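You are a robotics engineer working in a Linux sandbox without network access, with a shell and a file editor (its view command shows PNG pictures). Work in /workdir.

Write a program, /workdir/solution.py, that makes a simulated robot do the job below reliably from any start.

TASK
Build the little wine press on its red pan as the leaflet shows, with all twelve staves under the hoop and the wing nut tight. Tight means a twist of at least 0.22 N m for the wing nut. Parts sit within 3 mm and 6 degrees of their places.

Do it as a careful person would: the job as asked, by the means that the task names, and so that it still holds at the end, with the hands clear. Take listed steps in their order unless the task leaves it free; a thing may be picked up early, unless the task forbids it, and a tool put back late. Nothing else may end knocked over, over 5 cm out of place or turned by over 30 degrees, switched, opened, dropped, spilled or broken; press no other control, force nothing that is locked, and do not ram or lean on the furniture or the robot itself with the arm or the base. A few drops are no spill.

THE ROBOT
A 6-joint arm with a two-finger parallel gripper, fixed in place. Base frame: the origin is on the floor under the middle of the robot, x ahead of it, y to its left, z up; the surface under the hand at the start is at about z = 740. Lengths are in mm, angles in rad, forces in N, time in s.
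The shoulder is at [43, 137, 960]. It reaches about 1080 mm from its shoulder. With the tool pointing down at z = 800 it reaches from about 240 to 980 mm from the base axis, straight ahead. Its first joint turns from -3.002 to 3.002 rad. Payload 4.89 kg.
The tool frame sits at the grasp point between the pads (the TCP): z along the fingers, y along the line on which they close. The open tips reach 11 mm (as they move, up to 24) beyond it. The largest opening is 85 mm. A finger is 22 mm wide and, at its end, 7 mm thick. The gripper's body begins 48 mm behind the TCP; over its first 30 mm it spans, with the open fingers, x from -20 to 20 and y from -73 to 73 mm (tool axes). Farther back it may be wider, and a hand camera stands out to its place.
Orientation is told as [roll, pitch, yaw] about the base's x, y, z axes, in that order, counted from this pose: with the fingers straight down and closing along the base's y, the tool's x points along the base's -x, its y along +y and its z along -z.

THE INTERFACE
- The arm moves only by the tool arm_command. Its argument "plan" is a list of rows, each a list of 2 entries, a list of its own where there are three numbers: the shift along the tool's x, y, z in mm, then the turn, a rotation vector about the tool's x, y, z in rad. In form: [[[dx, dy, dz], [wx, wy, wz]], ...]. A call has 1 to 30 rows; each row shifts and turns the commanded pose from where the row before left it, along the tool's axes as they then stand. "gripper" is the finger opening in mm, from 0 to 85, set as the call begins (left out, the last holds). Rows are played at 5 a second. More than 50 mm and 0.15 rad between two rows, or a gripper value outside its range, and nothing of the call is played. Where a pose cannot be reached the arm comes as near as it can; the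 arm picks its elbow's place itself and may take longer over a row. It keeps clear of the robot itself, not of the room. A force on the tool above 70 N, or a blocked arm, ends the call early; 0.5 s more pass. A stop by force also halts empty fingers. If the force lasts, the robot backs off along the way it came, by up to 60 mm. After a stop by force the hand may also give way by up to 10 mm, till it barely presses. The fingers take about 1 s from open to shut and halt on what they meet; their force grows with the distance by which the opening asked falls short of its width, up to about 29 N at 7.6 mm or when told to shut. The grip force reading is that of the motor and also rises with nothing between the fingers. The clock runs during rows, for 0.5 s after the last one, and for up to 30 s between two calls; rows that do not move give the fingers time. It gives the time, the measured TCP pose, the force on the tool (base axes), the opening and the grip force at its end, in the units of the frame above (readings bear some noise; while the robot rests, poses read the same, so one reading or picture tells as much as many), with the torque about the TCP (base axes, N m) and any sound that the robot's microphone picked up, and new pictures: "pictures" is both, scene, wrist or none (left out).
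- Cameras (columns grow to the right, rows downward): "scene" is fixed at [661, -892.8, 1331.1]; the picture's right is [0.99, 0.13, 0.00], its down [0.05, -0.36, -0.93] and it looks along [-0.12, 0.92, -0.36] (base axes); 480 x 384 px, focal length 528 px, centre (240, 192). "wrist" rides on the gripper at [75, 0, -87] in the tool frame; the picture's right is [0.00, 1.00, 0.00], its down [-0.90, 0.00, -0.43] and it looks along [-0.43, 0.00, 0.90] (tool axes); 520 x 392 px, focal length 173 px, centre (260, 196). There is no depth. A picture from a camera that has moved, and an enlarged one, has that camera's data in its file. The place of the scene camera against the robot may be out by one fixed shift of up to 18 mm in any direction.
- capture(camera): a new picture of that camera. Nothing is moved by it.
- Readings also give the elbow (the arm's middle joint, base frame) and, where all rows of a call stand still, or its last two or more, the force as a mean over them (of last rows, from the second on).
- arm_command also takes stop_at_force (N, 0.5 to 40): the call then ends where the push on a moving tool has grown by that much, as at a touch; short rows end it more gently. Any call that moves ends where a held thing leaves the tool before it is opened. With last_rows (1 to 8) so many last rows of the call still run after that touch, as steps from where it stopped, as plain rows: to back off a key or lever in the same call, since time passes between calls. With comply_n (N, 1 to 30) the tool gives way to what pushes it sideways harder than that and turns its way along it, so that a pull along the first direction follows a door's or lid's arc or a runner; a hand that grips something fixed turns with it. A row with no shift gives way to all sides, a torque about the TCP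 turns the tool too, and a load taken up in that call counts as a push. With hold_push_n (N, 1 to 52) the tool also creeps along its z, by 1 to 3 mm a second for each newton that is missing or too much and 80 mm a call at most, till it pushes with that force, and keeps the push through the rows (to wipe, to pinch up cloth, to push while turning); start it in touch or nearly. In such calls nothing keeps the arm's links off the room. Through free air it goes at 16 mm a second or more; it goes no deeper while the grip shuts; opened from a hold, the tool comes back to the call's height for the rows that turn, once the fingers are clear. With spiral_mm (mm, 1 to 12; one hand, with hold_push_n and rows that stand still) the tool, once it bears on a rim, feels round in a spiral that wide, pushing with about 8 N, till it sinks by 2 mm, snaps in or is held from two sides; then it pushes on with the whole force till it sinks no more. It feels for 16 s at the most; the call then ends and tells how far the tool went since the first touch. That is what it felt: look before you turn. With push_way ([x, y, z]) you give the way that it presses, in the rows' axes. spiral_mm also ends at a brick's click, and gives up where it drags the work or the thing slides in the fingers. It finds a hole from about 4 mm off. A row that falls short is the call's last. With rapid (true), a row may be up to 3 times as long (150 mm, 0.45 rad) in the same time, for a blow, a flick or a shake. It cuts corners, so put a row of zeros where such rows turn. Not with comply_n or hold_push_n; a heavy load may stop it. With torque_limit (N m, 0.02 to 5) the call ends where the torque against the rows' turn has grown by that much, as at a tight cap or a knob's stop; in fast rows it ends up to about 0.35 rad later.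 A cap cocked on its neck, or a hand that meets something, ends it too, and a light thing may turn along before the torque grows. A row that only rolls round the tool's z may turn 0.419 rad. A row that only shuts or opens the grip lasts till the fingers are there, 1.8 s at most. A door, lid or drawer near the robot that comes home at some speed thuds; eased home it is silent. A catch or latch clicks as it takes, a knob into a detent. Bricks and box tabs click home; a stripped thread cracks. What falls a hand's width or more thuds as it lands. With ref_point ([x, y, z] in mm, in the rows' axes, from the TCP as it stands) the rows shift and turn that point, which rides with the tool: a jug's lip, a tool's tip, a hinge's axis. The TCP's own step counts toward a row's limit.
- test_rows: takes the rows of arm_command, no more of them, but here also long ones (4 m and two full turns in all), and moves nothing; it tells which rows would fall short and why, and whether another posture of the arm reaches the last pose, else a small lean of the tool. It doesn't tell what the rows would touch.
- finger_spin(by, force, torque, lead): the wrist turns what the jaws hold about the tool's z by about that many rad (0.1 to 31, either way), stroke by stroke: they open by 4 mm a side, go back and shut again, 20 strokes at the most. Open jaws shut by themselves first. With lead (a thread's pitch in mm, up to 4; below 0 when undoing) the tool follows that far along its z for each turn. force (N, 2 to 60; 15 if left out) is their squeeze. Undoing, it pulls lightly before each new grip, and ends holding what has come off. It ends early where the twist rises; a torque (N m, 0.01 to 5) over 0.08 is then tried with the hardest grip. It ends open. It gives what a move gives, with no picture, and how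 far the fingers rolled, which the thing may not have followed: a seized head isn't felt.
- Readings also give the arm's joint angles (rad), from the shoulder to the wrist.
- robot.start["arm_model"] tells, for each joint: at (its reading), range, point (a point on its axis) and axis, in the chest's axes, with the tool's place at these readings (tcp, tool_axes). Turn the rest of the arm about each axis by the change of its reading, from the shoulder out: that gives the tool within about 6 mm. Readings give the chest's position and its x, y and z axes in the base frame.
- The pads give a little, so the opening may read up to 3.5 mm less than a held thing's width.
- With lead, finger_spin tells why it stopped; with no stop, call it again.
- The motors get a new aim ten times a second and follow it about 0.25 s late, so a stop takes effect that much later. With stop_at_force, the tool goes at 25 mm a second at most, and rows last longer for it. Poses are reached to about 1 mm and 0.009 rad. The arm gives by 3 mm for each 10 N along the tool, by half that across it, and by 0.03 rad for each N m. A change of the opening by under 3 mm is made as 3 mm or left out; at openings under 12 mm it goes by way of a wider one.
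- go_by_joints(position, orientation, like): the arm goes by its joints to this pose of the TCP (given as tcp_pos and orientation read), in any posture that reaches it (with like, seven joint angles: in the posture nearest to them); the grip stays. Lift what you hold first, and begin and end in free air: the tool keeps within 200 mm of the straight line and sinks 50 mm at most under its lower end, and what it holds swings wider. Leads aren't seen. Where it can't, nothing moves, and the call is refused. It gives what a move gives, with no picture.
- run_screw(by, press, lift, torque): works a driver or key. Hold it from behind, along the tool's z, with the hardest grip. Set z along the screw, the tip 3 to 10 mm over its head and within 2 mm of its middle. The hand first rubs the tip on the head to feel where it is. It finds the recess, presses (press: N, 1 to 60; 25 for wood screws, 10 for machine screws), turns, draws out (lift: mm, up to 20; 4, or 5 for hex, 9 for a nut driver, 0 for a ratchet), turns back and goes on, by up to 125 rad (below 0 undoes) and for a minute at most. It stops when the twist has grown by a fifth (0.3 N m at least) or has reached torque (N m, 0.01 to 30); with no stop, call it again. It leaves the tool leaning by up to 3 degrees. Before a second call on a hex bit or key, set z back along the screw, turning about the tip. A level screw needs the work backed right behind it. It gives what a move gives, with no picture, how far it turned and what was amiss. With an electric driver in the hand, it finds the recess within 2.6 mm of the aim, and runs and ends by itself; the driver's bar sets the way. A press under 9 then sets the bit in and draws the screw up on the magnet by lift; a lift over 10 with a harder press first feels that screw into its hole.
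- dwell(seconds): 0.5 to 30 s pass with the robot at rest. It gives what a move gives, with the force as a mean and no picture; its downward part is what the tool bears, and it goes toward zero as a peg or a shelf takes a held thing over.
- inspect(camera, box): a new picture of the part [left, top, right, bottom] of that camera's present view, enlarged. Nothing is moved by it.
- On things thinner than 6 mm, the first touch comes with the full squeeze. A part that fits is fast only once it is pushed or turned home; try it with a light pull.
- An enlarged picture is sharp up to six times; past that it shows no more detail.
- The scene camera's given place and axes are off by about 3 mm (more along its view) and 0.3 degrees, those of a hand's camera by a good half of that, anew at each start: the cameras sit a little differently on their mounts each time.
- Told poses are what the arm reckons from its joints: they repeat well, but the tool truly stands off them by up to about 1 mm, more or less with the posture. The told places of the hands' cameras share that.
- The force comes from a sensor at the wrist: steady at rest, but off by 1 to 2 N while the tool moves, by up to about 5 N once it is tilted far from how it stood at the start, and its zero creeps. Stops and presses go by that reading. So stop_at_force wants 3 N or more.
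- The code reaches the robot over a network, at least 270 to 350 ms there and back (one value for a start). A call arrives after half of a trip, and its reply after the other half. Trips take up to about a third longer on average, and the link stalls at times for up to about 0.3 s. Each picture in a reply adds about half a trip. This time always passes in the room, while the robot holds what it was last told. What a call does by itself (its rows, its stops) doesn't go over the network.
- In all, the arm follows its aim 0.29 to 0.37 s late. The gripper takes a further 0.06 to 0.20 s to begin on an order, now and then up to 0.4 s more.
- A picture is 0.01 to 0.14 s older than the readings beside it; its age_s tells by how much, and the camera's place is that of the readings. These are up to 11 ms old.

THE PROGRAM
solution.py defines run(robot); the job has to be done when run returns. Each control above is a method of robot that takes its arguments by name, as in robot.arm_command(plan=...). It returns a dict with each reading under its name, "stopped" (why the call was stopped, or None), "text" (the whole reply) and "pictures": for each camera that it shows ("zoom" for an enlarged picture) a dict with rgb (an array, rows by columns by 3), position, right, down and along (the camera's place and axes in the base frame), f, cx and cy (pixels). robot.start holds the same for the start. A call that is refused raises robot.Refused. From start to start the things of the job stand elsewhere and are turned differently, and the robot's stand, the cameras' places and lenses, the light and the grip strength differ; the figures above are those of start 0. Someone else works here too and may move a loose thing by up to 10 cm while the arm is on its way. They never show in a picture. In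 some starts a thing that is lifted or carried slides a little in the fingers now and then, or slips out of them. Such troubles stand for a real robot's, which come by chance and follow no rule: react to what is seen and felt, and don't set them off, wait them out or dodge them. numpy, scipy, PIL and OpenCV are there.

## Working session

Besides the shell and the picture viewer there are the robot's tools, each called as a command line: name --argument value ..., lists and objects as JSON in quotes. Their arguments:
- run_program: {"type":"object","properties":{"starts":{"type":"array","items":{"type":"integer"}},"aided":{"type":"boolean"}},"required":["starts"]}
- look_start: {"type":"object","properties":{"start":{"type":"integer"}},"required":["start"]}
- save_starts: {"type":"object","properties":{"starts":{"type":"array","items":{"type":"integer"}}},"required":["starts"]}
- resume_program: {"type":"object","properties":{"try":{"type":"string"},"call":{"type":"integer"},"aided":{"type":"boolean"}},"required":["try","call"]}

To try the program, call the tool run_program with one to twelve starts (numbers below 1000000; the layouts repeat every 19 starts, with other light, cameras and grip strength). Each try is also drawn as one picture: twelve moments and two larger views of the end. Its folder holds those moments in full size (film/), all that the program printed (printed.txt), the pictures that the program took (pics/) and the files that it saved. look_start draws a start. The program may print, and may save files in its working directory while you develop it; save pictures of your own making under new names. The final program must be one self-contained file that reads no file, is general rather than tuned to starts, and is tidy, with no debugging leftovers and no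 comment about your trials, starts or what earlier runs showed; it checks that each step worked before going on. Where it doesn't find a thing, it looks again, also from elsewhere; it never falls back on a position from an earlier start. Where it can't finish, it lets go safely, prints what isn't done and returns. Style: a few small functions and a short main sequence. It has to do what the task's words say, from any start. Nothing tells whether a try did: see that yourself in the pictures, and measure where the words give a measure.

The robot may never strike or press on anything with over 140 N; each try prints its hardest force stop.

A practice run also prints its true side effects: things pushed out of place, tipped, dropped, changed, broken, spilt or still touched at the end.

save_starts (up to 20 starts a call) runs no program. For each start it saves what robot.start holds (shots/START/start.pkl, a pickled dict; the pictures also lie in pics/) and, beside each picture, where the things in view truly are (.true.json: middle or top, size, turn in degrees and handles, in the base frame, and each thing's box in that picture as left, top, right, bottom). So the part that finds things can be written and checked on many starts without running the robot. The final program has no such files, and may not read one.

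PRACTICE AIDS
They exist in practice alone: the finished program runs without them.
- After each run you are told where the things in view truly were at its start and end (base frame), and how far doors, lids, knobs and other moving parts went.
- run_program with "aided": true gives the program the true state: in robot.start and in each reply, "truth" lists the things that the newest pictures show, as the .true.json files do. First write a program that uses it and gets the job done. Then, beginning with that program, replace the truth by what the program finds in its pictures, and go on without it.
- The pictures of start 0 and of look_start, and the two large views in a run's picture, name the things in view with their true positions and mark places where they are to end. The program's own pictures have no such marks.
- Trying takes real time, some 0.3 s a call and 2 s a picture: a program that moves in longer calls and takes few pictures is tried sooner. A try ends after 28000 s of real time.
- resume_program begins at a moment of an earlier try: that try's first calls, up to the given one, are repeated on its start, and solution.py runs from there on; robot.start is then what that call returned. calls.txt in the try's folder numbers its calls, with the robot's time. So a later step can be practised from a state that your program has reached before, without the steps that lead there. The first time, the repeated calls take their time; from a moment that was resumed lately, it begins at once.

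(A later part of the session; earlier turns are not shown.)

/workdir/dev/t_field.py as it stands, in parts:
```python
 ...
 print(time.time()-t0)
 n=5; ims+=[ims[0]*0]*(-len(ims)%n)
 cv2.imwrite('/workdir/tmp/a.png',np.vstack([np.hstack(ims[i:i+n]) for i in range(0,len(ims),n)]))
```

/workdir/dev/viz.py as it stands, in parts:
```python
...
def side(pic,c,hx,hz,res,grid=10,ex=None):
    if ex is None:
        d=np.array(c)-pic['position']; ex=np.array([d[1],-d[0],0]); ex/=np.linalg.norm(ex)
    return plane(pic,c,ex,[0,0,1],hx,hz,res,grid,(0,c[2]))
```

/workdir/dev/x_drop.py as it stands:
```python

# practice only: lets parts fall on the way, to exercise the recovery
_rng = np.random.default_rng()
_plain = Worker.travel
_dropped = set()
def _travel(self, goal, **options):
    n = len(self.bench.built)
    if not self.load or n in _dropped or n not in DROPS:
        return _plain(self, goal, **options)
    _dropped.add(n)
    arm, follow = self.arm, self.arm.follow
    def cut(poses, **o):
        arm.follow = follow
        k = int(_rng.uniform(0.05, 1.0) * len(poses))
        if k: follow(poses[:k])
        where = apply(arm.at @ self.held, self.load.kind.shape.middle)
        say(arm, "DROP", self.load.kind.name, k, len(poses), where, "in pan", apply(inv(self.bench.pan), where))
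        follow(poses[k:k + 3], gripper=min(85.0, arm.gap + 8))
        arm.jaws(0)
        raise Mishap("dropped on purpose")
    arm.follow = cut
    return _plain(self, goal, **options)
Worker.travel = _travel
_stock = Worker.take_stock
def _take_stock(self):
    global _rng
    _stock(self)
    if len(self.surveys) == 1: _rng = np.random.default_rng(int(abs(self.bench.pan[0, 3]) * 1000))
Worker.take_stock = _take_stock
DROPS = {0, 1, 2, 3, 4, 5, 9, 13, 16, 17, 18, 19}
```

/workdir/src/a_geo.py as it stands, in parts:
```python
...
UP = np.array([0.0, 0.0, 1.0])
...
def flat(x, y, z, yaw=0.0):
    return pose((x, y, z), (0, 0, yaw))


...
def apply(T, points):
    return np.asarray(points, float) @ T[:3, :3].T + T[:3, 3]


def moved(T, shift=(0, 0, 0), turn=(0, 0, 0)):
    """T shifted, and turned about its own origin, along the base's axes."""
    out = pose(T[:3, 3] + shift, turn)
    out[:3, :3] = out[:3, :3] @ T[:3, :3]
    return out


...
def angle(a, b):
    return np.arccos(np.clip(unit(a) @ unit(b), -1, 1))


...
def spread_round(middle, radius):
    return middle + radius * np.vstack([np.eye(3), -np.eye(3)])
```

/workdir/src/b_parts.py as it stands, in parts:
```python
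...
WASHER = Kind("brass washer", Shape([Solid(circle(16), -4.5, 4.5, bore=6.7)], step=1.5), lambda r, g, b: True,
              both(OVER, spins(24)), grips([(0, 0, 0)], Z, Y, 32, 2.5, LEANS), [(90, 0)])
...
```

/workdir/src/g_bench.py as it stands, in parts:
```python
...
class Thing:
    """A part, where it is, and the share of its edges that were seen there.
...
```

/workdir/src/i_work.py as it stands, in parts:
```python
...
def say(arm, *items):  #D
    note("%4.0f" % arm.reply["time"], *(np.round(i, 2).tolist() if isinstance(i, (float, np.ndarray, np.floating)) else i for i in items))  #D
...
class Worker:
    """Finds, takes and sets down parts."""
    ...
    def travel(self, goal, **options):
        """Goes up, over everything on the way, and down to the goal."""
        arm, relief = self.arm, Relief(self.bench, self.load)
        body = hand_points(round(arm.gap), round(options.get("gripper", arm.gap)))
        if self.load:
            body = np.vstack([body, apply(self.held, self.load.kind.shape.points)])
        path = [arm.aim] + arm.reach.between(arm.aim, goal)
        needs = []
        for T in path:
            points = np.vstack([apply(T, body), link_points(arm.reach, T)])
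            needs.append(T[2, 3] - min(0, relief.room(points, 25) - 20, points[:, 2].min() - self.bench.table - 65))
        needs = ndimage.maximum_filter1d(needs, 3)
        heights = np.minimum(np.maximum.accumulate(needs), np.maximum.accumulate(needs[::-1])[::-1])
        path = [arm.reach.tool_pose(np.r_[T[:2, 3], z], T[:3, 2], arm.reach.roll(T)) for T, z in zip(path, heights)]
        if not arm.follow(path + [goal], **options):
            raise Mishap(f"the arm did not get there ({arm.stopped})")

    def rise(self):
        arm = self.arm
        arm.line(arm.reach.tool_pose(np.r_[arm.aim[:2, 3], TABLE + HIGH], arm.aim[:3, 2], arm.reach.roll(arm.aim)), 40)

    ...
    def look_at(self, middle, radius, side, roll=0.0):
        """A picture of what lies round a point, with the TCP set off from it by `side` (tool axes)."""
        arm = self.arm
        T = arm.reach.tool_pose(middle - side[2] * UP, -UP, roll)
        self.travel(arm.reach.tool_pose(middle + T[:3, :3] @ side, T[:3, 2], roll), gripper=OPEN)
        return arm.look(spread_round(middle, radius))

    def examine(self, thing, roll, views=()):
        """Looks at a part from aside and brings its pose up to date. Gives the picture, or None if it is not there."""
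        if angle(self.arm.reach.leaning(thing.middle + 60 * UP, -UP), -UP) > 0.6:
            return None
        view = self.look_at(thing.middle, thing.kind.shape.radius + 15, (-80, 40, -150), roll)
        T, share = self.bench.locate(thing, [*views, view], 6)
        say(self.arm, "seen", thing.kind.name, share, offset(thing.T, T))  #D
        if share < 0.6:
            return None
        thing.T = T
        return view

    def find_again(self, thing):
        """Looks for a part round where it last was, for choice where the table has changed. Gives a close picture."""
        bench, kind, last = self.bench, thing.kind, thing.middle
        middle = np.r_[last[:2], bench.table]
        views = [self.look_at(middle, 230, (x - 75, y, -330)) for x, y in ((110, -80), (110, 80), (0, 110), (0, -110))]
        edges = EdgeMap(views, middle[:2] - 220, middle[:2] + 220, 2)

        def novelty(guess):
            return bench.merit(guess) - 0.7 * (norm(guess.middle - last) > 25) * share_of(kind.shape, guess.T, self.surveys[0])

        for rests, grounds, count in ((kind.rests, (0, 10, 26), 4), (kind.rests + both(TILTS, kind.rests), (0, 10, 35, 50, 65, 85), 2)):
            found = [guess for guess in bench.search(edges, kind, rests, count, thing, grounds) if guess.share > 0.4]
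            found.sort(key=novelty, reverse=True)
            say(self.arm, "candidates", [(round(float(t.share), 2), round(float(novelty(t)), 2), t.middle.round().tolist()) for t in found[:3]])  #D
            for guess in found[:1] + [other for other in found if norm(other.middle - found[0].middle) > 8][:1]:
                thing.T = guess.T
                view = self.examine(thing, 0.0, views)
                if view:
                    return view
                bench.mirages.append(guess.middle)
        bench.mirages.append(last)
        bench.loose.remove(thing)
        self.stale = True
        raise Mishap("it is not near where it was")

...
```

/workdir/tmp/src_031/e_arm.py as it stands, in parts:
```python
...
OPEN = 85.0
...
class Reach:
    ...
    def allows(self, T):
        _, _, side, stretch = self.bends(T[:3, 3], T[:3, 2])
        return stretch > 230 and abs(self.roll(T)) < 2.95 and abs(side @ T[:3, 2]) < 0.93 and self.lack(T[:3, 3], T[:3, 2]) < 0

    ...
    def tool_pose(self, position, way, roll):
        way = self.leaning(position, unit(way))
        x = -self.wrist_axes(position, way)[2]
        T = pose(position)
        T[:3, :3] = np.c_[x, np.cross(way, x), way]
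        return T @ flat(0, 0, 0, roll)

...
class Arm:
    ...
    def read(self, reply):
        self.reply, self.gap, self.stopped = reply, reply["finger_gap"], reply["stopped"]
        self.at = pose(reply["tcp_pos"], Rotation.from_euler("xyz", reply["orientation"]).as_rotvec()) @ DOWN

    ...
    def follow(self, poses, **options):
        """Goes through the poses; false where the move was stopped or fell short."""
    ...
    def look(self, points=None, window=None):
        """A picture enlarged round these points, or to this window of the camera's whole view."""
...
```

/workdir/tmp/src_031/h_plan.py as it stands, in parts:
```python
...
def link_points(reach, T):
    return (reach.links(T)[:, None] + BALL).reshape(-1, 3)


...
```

```bash
cd /workdir; python3 - <<'EOF'
s=open('src/i_work.py').read()
old=s[s.index('        needs = []\n        for T in path:'):s.index('        heights = np.minimum(np.maximum.accumulate')]
new='''        needs, floor = [], self.bench.table + (46 if self.load else 65)
        for T in path:
            points = np.vstack([apply(T, body), link_points(arm.reach, T)])
            room = min(relief.room(points, 25) - 20, points[:, 2].min() - floor)
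            needs.append(T[2, 3] - (room if self.load else min(0, room)))
        needs = ndimage.maximum_filter1d(needs, 3)
'''
s=s.replace(old,new)
s=s.replace('"""Goes up, over everything on the way, and down to the goal."""','"""Goes over everything on the way to the goal. A part is carried no higher than it has to be."""')
old=s[s.index('        arm = self.arm\n        T = arm.reach.tool_pose(middle - side[2]'):s.index('    def examine(')]
new='''        reach = self.arm.reach
        T = reach.tool_pose(middle - side[2] * UP, -UP, roll)
        for share in (1, 0.75, 0.5, 0.25, 0):
            goal = reach.tool_pose(middle + T[:3, :3] @ (np.array(side) * (share, share, 1)), T[:3, 2], roll)
            if reach.allows(goal) and angle(goal[:3, 2], T[:3, 2]) < 0.3:
                break
        self.travel(goal, gripper=OPEN)
        return self.arm.look(spread_round(middle, radius))

'''
s=s.replace(old,new)
s=s.replace("views = [self.look_at(middle, 230, (x - 75, y, -330)) for x, y in ((110, -80), (110, 80), (0, 110), (0, -110))]",
 "views = [self.look_at(middle, 190, (-20, 220 * side, -300), side * roll) for side in (1, -1) for roll in (-1.2, -0.4, 0.4, 1.2)]")
open('src/i_work.py','w').write(s)
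s=open('dev/x_drop.py').read()
s=s.replace("follow(poses[k:k + 3], gripper=min(85.0, arm.gap + 8))","follow([moved(arm.aim, 8 * UP, np.r_[_rng.normal(size=2) * 0.13, 0])])\n        follow([moved(arm.aim, 4 * UP)] * 2, gripper=min(85.0, arm.gap + 8))")
s=s.replace("k = int(_rng.uniform(0.05, 1.0) * len(poses))","k = int(_rng.uniform(0.0, 1.0) * len(poses))")
open('dev/x_drop.py','w').write(s)
open('dev/x_data.py','w').write('''
# practice only: gathers pictures of dropped parts, and goes on without a part that is not found
class _Skip(Exception): pass
_find, _install = Worker.find_again, Worker.install
def _find_again(self, thing):
    try: return _find(self, thing)
    except Mishap: raise _Skip()
def _skipping(self, kind, places):
    try: _install(self, kind, places)
    except (_Skip, Stuck):
        say(self.arm, "SKIP"); self.stale = False; self.load = None
        self.bench.built.append(Thing(WASHER, flat(0, 0, 0)))
Worker.find_again, Worker.install = _find_again, _skipping
Worker.tighten = lambda self: None
_stock2 = Worker.take_stock
def _stock3(self):
    global DROPS
    _stock2(self)
    if len(self.surveys) == 1: DROPS = set(range(5, 20)) - set(_rng.choice(range(5, 17), 5, replace=False)) | set(_rng.choice(5, 2))
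Worker.take_stock = _stock3
''')
EOF
dev/build.sh dev/x_state.py dev/x_drop.py dev/x_data.py; cat dev/smoke.py; timeout 500 python3 dev/smoke.py 2>&1 | tail -5
```

```text
1534 solution.py
"replays the pictures of a run against solution.py with an ideal arm; usage: smoke.py [max calls]"
import sys,glob,pickle,os,runpy,numpy as np; sys.path.insert(0,'/workdir/dev'); import viz
from scipy.spatial.transform import Rotation as R
os.makedirs('/workdir/tmp/smoke',exist_ok=True); os.chdir('/workdir/tmp/smoke'); [os.remove(f) for f in glob.glob('*')]
D=np.diag([-1.,1,-1]); LIMIT=int(sys.argv[1]) if len(sys.argv)>1 else 70
class Done(BaseException): pass
class Robot:
    class Refused(Exception): pass
    def __init__(s):
        s.start=pickle.load(open('/workdir/shots/3/start.pkl','rb')); s.n=0; s.gap=85.
        s.p=np.array(s.start['tcp_pos'],float); s.R=R.from_euler('xyz',s.start['orientation']).as_matrix()@D
        s.fs=sorted(glob.glob('/workdir/runs/031_start117/pics/*zoom.png'),key=lambda f:int(f.split('/')[-1].split('_')[0]))
    def reply(s,**k):
        s.n+=1
        if s.n>LIMIT: raise Done
        return dict(time=s.n,tcp_pos=s.p.tolist(),orientation=R.from_matrix(s.R@D).as_euler('xyz').tolist(),finger_gap=s.gap,stopped=None,ft_force=[0,0,0],moment=[0,0,0],**k)
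    def arm_command(s,plan,gripper=None,**k):
        assert 1<=len(plan)<=30
        for d,w in plan: s.p=s.p+s.R@d; s.R=s.R@R.from_rotvec(w).as_matrix()
        if gripper is not None: s.gap=gripper or s.gap-10
        return s.reply()
    def inspect(s,camera,box): return s.reply(pictures={'zoom':viz.load(s.fs.pop(0))})
try: runpy.run_path('/workdir/solution.py')['run'](Robot())
except Done: pass
print('smoke ok'); os.system('tail -n 8 log.txt 2>/dev/null | cut -c1-120')
  55 last 0.88 [0.4, 0.2, 0.1, 0.2, -0.1, -0.5]
  59 grip 72.0 [-0.0, 0.0, 0.0, 0.0, 0.0, 0.0]
  61 DROP half-moon board 1 16 [702.77, 124.77, 800.6] in pan [142.39, 359.65, 62.12]
  64 MISHAP dropped on purpose
smoke ok
```

run_program --starts '[126,127,128,129,130,131]'

```text
start 126: the program ran to its end; ended at 2164 s after 906 calls; force stops 0; side effects: none; picture: runs/035_start126/film.png
truly, at the start (base frame, mm): press pan middle [606.0, -224.0, 810.0], turned -22.0 degrees; oak stave middle [950.0, -10.0, 792.0], turned -137.0 degrees; oak stave middle [903.0, -55.0, 792.0], turned -137.0 degrees; oak stave middle [855.0, -99.0, 792.0], turned -137.0 degrees; oak stave middle [808.0, -143.0, 792.0], turned -137.0 degrees; oak stave middle [906.0, 37.0, 792.0], turned -137.0 degrees; oak stave middle [858.0, -7.0, 792.0], turned -137.0 degrees; oak stave middle [811.0, -51.0, 792.0], turned -137.0 degrees; oak stave middle [763.0, -96.0, 792.0], turned -137.0 degrees; oak stave middle [861.0, 85.0, 792.0], turned -137.0 degrees; oak stave middle [814.0, 41.0, 792.0], turned -137.0 degrees; oak stave middle [766.0, -4.0, 792.0], turned -137.0 degrees; oak stave middle [719.0, -48.0, 792.0], turned -137.0 degrees; half-moon board middle [350.0, -289.0, 766.0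], turned -137.0 degrees; pale block middle [794.0, 77.0, 759.0], turned -54.0 degrees; half-moon board middle [169.0, -403.0, 764.0], turned -11.0 degrees
truly, at the end (base frame, mm): press pan middle [607.0, -224.0, 810.0], turned -22.0 degrees; oak stave middle [649.0, -257.0, 817.0], turned -142.0 degrees; oak stave middle [565.0, -247.0, 817.0], turned 128.0 degrees; oak stave middle [575.0, -162.0, 817.0], turned -142.0 degrees; oak stave middle [660.0, -173.0, 817.0], turned 128.0 degrees; oak stave middle [589.0, -266.0, 817.0], turned -22.0 degrees; oak stave middle [557.0, -187.0, 817.0], turned 68.0 degrees; oak stave middle [634.0, -155.0, 817.0], turned 158.0 degrees; oak stave middle [668.0, -232.0, 817.0], turned 69.0 degrees; oak stave middle [620.0, -269.0, 817.0], turned 8.0 degrees; oak stave middle [555.0, -217.0, 818.0], turned -82.0 degrees; oak stave middle [605.0, -151.0, 817.0], turned 8.0 degrees; oak stave middle [672.0, -202.0, 817.0], turned 98.0 degrees; half-moon board middle [623.0, -186.0, 791.0], turned -22.0 degrees; pale block middle [639.0, -221.0, 812.0], turned 158.0 degrees; half-moon board middle [603.0, -235.0, 791.0], turned 158.0 degrees

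start 127: the program ran to its end; ended at 3030 s after 1153 calls; force stops 0; side effects: none; picture: runs/035_start127/film.png
truly, at the start (base frame, mm): press pan middle [623.0, -300.0, 810.0], turned -54.0 degrees; oak stave middle [965.0, -90.0, 792.0], turned -138.0 degrees; oak stave middle [917.0, -133.0, 792.0], turned -138.0 degrees; oak stave middle [869.0, -177.0, 792.0], turned -138.0 degrees; oak stave middle [821.0, -221.0, 792.0], turned -138.0 degrees; oak stave middle [922.0, -41.0, 792.0], turned -138.0 degrees; oak stave middle [874.0, -85.0, 792.0], turned -138.0 degrees; oak stave middle [825.0, -129.0, 792.0], turned -138.0 degrees; oak stave middle [777.0, -173.0, 792.0], turned -138.0 degrees; oak stave middle [878.0, 7.0, 792.0], turned -138.0 degrees; oak stave middle [830.0, -37.0, 792.0], turned -138.0 degrees; oak stave middle [782.0, -81.0, 792.0], turned -138.0 degrees; oak stave middle [734.0, -124.0, 792.0], turned -138.0 degrees; half-moon board middle [281.0, -410.0, 766.0], turned 128.0 degrees; pale block middle [770.0, 124.0, 758.0], turned -117.0 degrees; half-moon board middle [202.0, -455.0, 766.0], turned 131.0 degrees
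truly, at the end (base frame, mm): press pan middle [623.0, -300.0, 810.0], turned -54.0 degrees; oak stave middle [883.0, -146.0, 763.0], turned 52.0 degrees; oak stave middle [581.0, -266.0, 818.0], turned 65.0 degrees; oak stave middle [659.0, -239.0, 818.0], turned 156.0 degrees; oak stave middle [695.0, -286.0, 817.0], turned 96.0 degrees; oak stave middle [577.0, -297.0, 818.0], turned 96.0 degrees; oak stave middle [684.0, -256.0, 817.0], turned -54.0 degrees; oak stave middle [670.0, -339.0, 818.0], turned -144.0 degrees; oak stave middle [586.0, -326.0, 817.0], turned 126.0 degrees; oak stave middle [600.0, -243.0, 818.0], turned -144.0 degrees; oak stave middle [795.0, -108.0, 756.0], turned -40.0 degrees; oak stave middle [689.0, -316.0, 818.0], turned 66.0 degrees; half-moon board middle [657.0, -276.0, 791.0], turned -54.0 degrees; pale block middle [651.0, -313.0, 812.0], turned 126.0 degrees; half-moon board middle [613.0, -308.0, 791.0], turned 126.0 degrees; pale block middle [620.0, -270.0, 812.0], turned 131.0 degrees

start 128: the program ran to its end; ended at 2656 s after 1073 calls; force stops 0; side effects: none; picture: runs/035_start128/film.png
truly, at the start (base frame, mm): press pan middle [579.0, 330.0, 810.0], turned 63.0 degrees; oak stave middle [401.0, 734.0, 792.0], turned -46.0 degrees; oak stave middle [446.0, 687.0, 792.0], turned -46.0 degrees; oak stave middle [491.0, 641.0, 792.0], turned -46.0 degrees; oak stave middle [537.0, 594.0, 792.0], turned -46.0 degrees; oak stave middle [354.0, 688.0, 792.0], turned -46.0 degrees; oak stave middle [399.0, 642.0, 792.0], turned -46.0 degrees; oak stave middle [445.0, 595.0, 792.0], turned -46.0 degrees; oak stave middle [490.0, 549.0, 792.0], turned -46.0 degrees; oak stave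 middle [307.0, 643.0, 792.0], turned -46.0 degrees; oak stave middle [353.0, 597.0, 792.0], turned -46.0 degrees; oak stave middle [398.0, 550.0, 792.0], turned -46.0 degrees; oak stave middle [443.0, 503.0, 792.0], turned -46.0 degrees; half-moon board middle [663.0, 83.0, 766.0], turned -174.0 degrees; pale block middle [336.0, 508.0, 759.0], turned -28.0 degrees; half-moon board middle [810.0, -40.0, 766.0], turned 105.0 degrees
truly, at the end (base frame, mm): press pan middle [579.0, 330.0, 810.0], turned 63.0 degrees; oak stave middle [616.0, 369.0, 817.0], turned 123.0 degrees; oak stave middle [596.0, 286.0, 821.0], turned 127.0 degrees; oak stave middle [533.0, 386.0, 817.0], turned 33.0 degrees; oak stave middle [625.0, 339.0, 817.0], turned 93.0 degrees; oak stave middle [569.0, 276.0, 817.0], turned 3.0 degrees; oak stave middle [506.0, 333.0, 817.0], turned -87.0 degrees; oak stave middle [562.0, 397.0, 817.0], turned 3.0 degrees; oak stave middle [617.0, 311.0, 818.0], turned -117.0 degrees; oak stave middle [539.0, 283.0, 817.0], turned 153.0 degrees; oak stave middle [512.0, 363.0, 817.0], turned 63.0 degrees; oak stave middle [592.0, 390.0, 817.0], turned -27.0 degrees; pressure plate middle [566.0, 337.0, 831.0], turned -63.0 degrees; brass washer middle [484.0, 327.0, 790.0], turned -40.0 degrees; iron hoop middle [648.0, 291.0, 807.0], turned -131.0 degrees; wing nut middle [566.0, 336.0, 878.0], turned 119.0 degrees

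start 129: the program ran to its end; ended at 2872 s after 1101 calls; force stops 0; side effects: none; picture: runs/035_start129/film.png
truly, at the start (base frame, mm): press pan middle [665.0, -71.0, 810.0], turned -120.0 degrees; oak stave middle [850.0, 325.0, 792.0], turned -90.0 degrees; oak stave middle [850.0, 260.0, 792.0], turned -90.0 degrees; oak stave middle [850.0, 195.0, 792.0], turned -90.0 degrees; oak stave middle [850.0, 130.0, 792.0], turned -90.0 degrees; oak stave middle [785.0, 325.0, 792.0], turned -90.0 degrees; oak stave middle [785.0, 260.0, 792.0], turned -90.0 degrees; oak stave middle [785.0, 195.0, 792.0], turned -90.0 degrees; oak stave middle [785.0, 130.0, 792.0], turned -90.0 degrees; oak stave middle [720.0, 325.0, 792.0], turned -90.0 degrees; oak stave middle [720.0, 260.0, 792.0], turned -90.0 degrees; oak stave middle [720.0, 195.0, 792.0], turned -90.0 degrees; oak stave middle [720.0, 130.0, 792.0], turned -90.0 degrees; half-moon board middle [590.0, -323.0, 766.0], turned -86.0 degrees; half-moon board middle [598.0, -453.0, 766.0], turned -86.0 degrees; pale block middle [666.0, 397.0, 749.0], turned 159.0 degrees
truly, at the end (base frame, mm): press pan middle [665.0, -71.0, 810.0], turned -120.0 degrees; oak stave middle [618.0, -79.0, 817.0], turned 90.0 degrees; oak stave middle [677.0, -19.0, 817.0], turned -180.0 degrees; oak stave middle [730.0, -49.0, 817.0], turned 120.0 degrees; oak stave middle [709.0, -131.0, 818.0], turned 30.0 degrees; oak stave middle [626.0, -49.0, 817.0], turned -120.0 degrees; oak stave middle [748.0, 266.0, 762.0], turned 18.0 degrees; oak stave middle [738.0, -78.0, 817.0], turned 91.0 degrees; oak stave middle [677.0, -137.0, 818.0], turned -180.0 degrees; oak stave middle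 [648.0, -27.0, 817.0], turned 30.0 degrees; oak stave middle [708.0, -26.0, 817.0], turned -30.0 degrees; oak stave middle [730.0, -108.0, 817.0], turned -120.0 degrees; oak stave middle [649.0, -130.0, 818.0], turned -30.0 degrees; half-moon board middle [702.0, -92.0, 791.0], turned -119.0 degrees; pale block middle [664.0, -102.0, 812.0], turned 39.0 degrees; half-moon board middle [654.0, -65.0, 791.0], turned 60.0 degrees

start 130: the program ran to its end; ended at 3714 s after 1355 calls; force stops 0; side effects: wp block1 on the floor; picture: runs/035_start130/film.png
truly, at the start (base frame, mm): press pan middle [513.0, 485.0, 810.0], turned -46.0 degrees; oak stave middle [304.0, 826.0, 792.0], turned -47.0 degrees; oak stave middle [349.0, 778.0, 792.0], turned -47.0 degrees; oak stave middle [393.0, 731.0, 792.0], turned -47.0 degrees; oak stave middle [438.0, 684.0, 792.0], turned -47.0 degrees; oak stave middle [257.0, 781.0, 792.0], turned -47.0 degrees; oak stave middle [301.0, 734.0, 792.0], turned -47.0 degrees; oak stave middle [346.0, 687.0, 792.0], turned -47.0 degrees; oak stave middle [391.0, 639.0, 792.0], turned -47.0 degrees; oak stave middle [209.0, 736.0, 792.0], turned -47.0 degrees; oak stave middle [254.0, 689.0, 792.0], turned -47.0 degrees; oak stave middle [299.0, 642.0, 792.0], turned -47.0 degrees; oak stave middle [343.0, 595.0, 792.0], turned -47.0 degrees; half-moon board middle [616.0, 213.0, 766.0], turned -59.0 degrees; pale block middle [139.0, 720.0, 759.0], turned 71.0 degrees; half-moon board middle [695.0, 126.0, 766.0], turned -47.0 degrees
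truly, at the end (base frame, mm): press pan middle [513.0, 485.0, 810.0], turned -46.0 degrees; oak stave middle [467.0, 582.0, 746.0], turned 147.0 degrees; oak stave middle [419.0, 438.0, 776.0], turned 119.0 degrees; oak stave middle [509.0, 554.0, 817.0], turned -166.0 degrees; oak stave middle [582.0, 511.0, 817.0], turned -75.0 degrees; oak stave middle [481.0, 454.0, 817.0], turned 135.0 degrees; oak stave middle [482.0, 539.0, 817.0], turned -136.0 degrees; oak stave middle [567.0, 539.0, 817.0], turned 135.0 degrees; oak stave middle [466.0, 481.0, 817.0], turned -76.0 degrees; oak stave middle [508.0, 438.0, 817.0], turned 165.0 degrees; oak stave middle [466.0, 512.0, 817.0], turned -105.0 degrees; oak stave middle [582.0, 480.0, 817.0], turned -105.0 degrees; pale block middle [505.0, 516.0, 812.0], turned -46.0 degrees; half-moon board middle [505.0, 477.0, 791.0], turned 134.0 degrees; pressure plate middle [524.0, 496.0, 829.0], turned -137.0 degrees; brass washer middle [809.0, 199.0, 754.0], turned -47.0 degrees

start 131: the program ran to its end; ended at 5690 s after 1984 calls; force stops 0; side effects: none; picture: runs/035_start131/film.png
truly, at the start (base frame, mm): press pan middle [393.0, 445.0, 810.0], turned -36.0 degrees; oak stave middle [195.0, 795.0, 792.0], turned -45.0 degrees; oak stave middle [241.0, 749.0, 792.0], turned -45.0 degrees; oak stave middle [287.0, 703.0, 792.0], turned -45.0 degrees; oak stave middle [333.0, 657.0, 792.0], turned -45.0 degrees; oak stave middle [149.0, 749.0, 792.0], turned -45.0 degrees; oak stave middle [195.0, 703.0, 792.0], turned -45.0 degrees; oak stave middle [241.0, 657.0, 792.0], turned -45.0 degrees; oak stave middle [287.0, 611.0, 792.0], turned -45.0 degrees; oak stave middle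 [103.0, 703.0, 792.0], turned -45.0 degrees; oak stave middle [149.0, 657.0, 792.0], turned -45.0 degrees; oak stave middle [195.0, 611.0, 792.0], turned -45.0 degrees; oak stave middle [241.0, 565.0, 792.0], turned -45.0 degrees; half-moon board middle [491.0, 174.0, 766.0], turned 53.0 degrees; pale block middle [98.0, 789.0, 749.0], turned -35.0 degrees; half-moon board middle [554.0, 44.0, 766.0], turned -43.0 degrees
truly, at the end (base frame, mm): press pan middle [393.0, 445.0, 810.0], turned -36.0 degrees; oak stave middle [195.0, 795.0, 792.0], turned -45.0 degrees; oak stave middle [430.0, 402.0, 818.0], turned 24.0 degrees; oak stave middle [378.0, 512.0, 817.0], turned -156.0 degrees; oak stave middle [454.0, 484.0, 813.0], turned -63.0 degrees; oak stave middle [396.0, 401.0, 818.0], turned 174.0 degrees; oak stave middle [353.0, 436.0, 797.0], turned -127.0 degrees; oak stave middle [437.0, 506.0, 817.0], turned -36.0 degrees; oak stave middle [452.0, 421.0, 818.0], turned -126.0 degrees; oak stave middle [352.0, 444.0, 815.0], turned -124.0 degrees; oak stave middle [372.0, 282.0, 746.0], turned 141.0 degrees; oak stave middle [409.0, 517.0, 817.0], turned 174.0 degrees; oak stave middle [464.0, 446.0, 820.0], turned -97.0 degrees; half-moon board middle [418.0, 477.0, 791.0], turned -37.0 degrees; half-moon board middle [388.0, 436.0, 791.0], turned 143.0 degrees; pale block middle [311.0, 479.0, 749.0], turned -18.0 degrees
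```

```bash
cd /workdir; for d in runs/035*; do echo $d; grep -E "DROP|MISHAP|SKIP" $d/log.txt | grep -v "on purpose" | sed -E 's/DROP ([a-z -]+) [0-9]+ [0-9]+ .*in pan \[([-0-9]+)[.0-9]*, ([-0-9]+)[.0-9]*, ([-0-9]+).*/DROP \1 \2 \3 \4/; s/MISHAP //; s/oak //' | cut -c1-44 | tr '\n' ';' | sed 's/  */ /g'; echo; done
```

```text
runs/035_start126
 205 DROP pale block -40 300 80; 348 DROP red plate -25 -140 94; 496 DROP stave 50 44 182; 703 DROP stave 38 110 182; 831 DROP stave 11 137 117; 902 the part slipped out of the fingers;1121 DROP stave 66 247 88;1306 DROP stave 60 78 182;1457 DROP stave 114 351 88;1601 DROP stave 120 98 111;1736 DROP hoop -29 -127 169;1785 SKIP;1830 the part slipped out of the fingers;1899 DROP brass washer -160 -404 49;2002 DROP wing nut -212 -331 61;2132 SKIP;
runs/035_start127
 123 DROP half-moon board -81 -260 68; 277 DROP pale block -27 0 170; 550 DROP stave 30 55 182; 679 DROP stave -13 183 88; 816 DROP stave -75 206 88; 866 the fingers find no room round it; 954 DROP stave -58 0 182;1140 DROP stave -30 -52 182;1343 DROP stave 29 301 88;1426 SKIP;1452 the fingers find no room round it;1482 the fingers find no room round it;1511 the fingers find no room round it;1540 the fingers find no room round it;1620 the fingers find no room round it;1700 SKIP;1720 DROP hoop 81 -243 54;1800 none was found;1839 none was found;1914 none was found;1984 none was found;2054 none was found;2126 none was found;2199 none was found;2271 none was found;2343 none was found;2413 none was found;2483 none was found;2557 none was found;2630 none was found;2702 none was found;2774 none was found;2844 none was found;2844 SKIP;2887 it is no longer there;2947 DROP wing nut 17 -301 62;
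runs/035_start128
 263 DROP pale block 51 329 87; 376 DROP red plate 10 -457 64; 511 DROP stave 51 29 182; 703 DROP stave 114 245 88; 892 DROP stave 196 178 88; 972 SKIP;1037 DROP stave 197 285 77;1212 DROP stave 180 179 88;1374 it does not go into its place;1429 SKIP;1473 DROP stave 39 47 203;1622 DROP stave 28 -51 182;1804 DROP hoop 17 -80 169;1850 SKIP;1900 DROP brass washer 0 -0 165;1948 SKIP;1976 DROP wing nut -36 -107 155;2058 its place has moved;2161 it does not come away in the fingers;2180 it does not come away in the fingers;2271 it does not come away in the fingers;2291 it does not come away in the fingers;2310 it does not come away in the fingers;2330 it does not come away in the fingers;2423 it does not come away in the fingers;2446 it does not come away in the fingers;2468 it does not come away in the fingers;2490 it does not come away in the fingers;2582 it does not come away in the fingers;2606 it does not come away in the fingers;2630 it does not come away in the fingers;2654 it does not come away in the fingers;2654 SKIP;
runs/035_start129
 122 DROP half-moon board 155 37 86; 226 DROP half-moon board 281 84 64; 432 DROP stave -201 -66 88; 577 DROP stave -141 3 112; 837 DROP stave -87 27 182; 963 DROP stave -313 -131 88;1098 DROP stave -301 -68 88;1147 the fingers find no room round it;1202 DROP stave -354 -158 96;1392 the fingers find no room round it;1424 the fingers find no room round it;1454 the fingers find no room round it;1483 the fingers find no room round it;1565 the fingers find no room round it;1625 SKIP;1645 DROP hoop 96 78 169;1689 SKIP;1689 none was found;1754 none was found;1825 none was found;1894 none was found;1962 none was found;2034 none was found;2105 none was found;2177 none was found;2248 none was found;2317 none was found;2386 none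 was found;2457 none was found;2528 none was found;2599 none was found;2670 none was found;2739 none was found;2739 SKIP;2794 DROP wing nut 14 8 177;2840 SKIP;
runs/035_start130
 245 DROP pale block -440 -8 125; 291 SKIP; 367 DROP stave 47 -0 203; 479 its place has moved; 645 SKIP; 666 DROP stave -129 -35 112; 903 DROP stave -260 -58 77;1187 DROP stave -44 -46 182;1341 DROP stave -79 -45 181;1602 DROP stave -131 -53 112;1751 DROP stave 4 -19 202;1980 the part slipped out of the fingers;2054 the fingers find no room round it;2085 the fingers find no room round it;2205 SKIP;2246 DROP hoop 207 44 78;2326 none was found;2368 none was found;2442 none was found;2517 none was found;2593 none was found;2671 none was found;2748 none was found;2822 none was found;2896 none was found;2972 none was found;3046 none was found;3123 none was found;3200 none was found;3274 none was found;3348 none was found;3423 none was found;3423 SKIP;3478 DROP wing nut 419 -83 61;3558 the part slipped out of the fingers;3681 SKIP;
runs/035_start131
 126 DROP half-moon board 173 -119 63; 194 it is no longer there; 346 DROP pale block -118 -49 123; 400 SKIP; 602 DROP stave 14 56 182; 656 the fingers find no room round it;1236 it does not go into its place;1376 SKIP;1397 DROP stave 19 56 181;1633 DROP stave -59 0 182;1719 SKIP;1738 DROP stave -276 4 87;1916 it does not go into its place;2003 SKIP;2024 DROP stave -240 96 88;2211 it does not go into its place;2325 it does not go into its place;2440 it does not go into its place;2627 it does not go into its place;2741 it does not go into its place;2856 it does not go into its place;2970 it does not go into its place;3155 it does not go into its place;3269 it does not go into its place;3384 it does not go into its place;3498 it does not go into its place;3683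 it does not go into its place;3798 it does not go into its place;3913 it does not go into its place;3913 SKIP;3986 the fingers find no room round it;4056 SKIP;4129 DROP stave -25 -20 203;4292 DROP hoop 48 -0 168;4340 SKIP;4340 none was found;4398 none was found;4469 none was found;4541 none was found;4613 none was found;4684 none was found;4754 none was found;4824 none was found;4894 none was found;4966 none was found;5038 none was found;5109 none was found;5179 none was found;5249 none was found;5319 none was found;5391 none was found;5391 SKIP;5446 DROP wing nut 282 -108 66;5525 its place has moved;
```

```bash
cd /workdir; sed -i 's/ n=5; ims+=/ ims=ims[:30]; n=6; ims+=/' dev/t_field.py; python3 dev/t_field.py 0.04 035_start126 035_start128 035_start129
```

```text
3.2769668102264404
```

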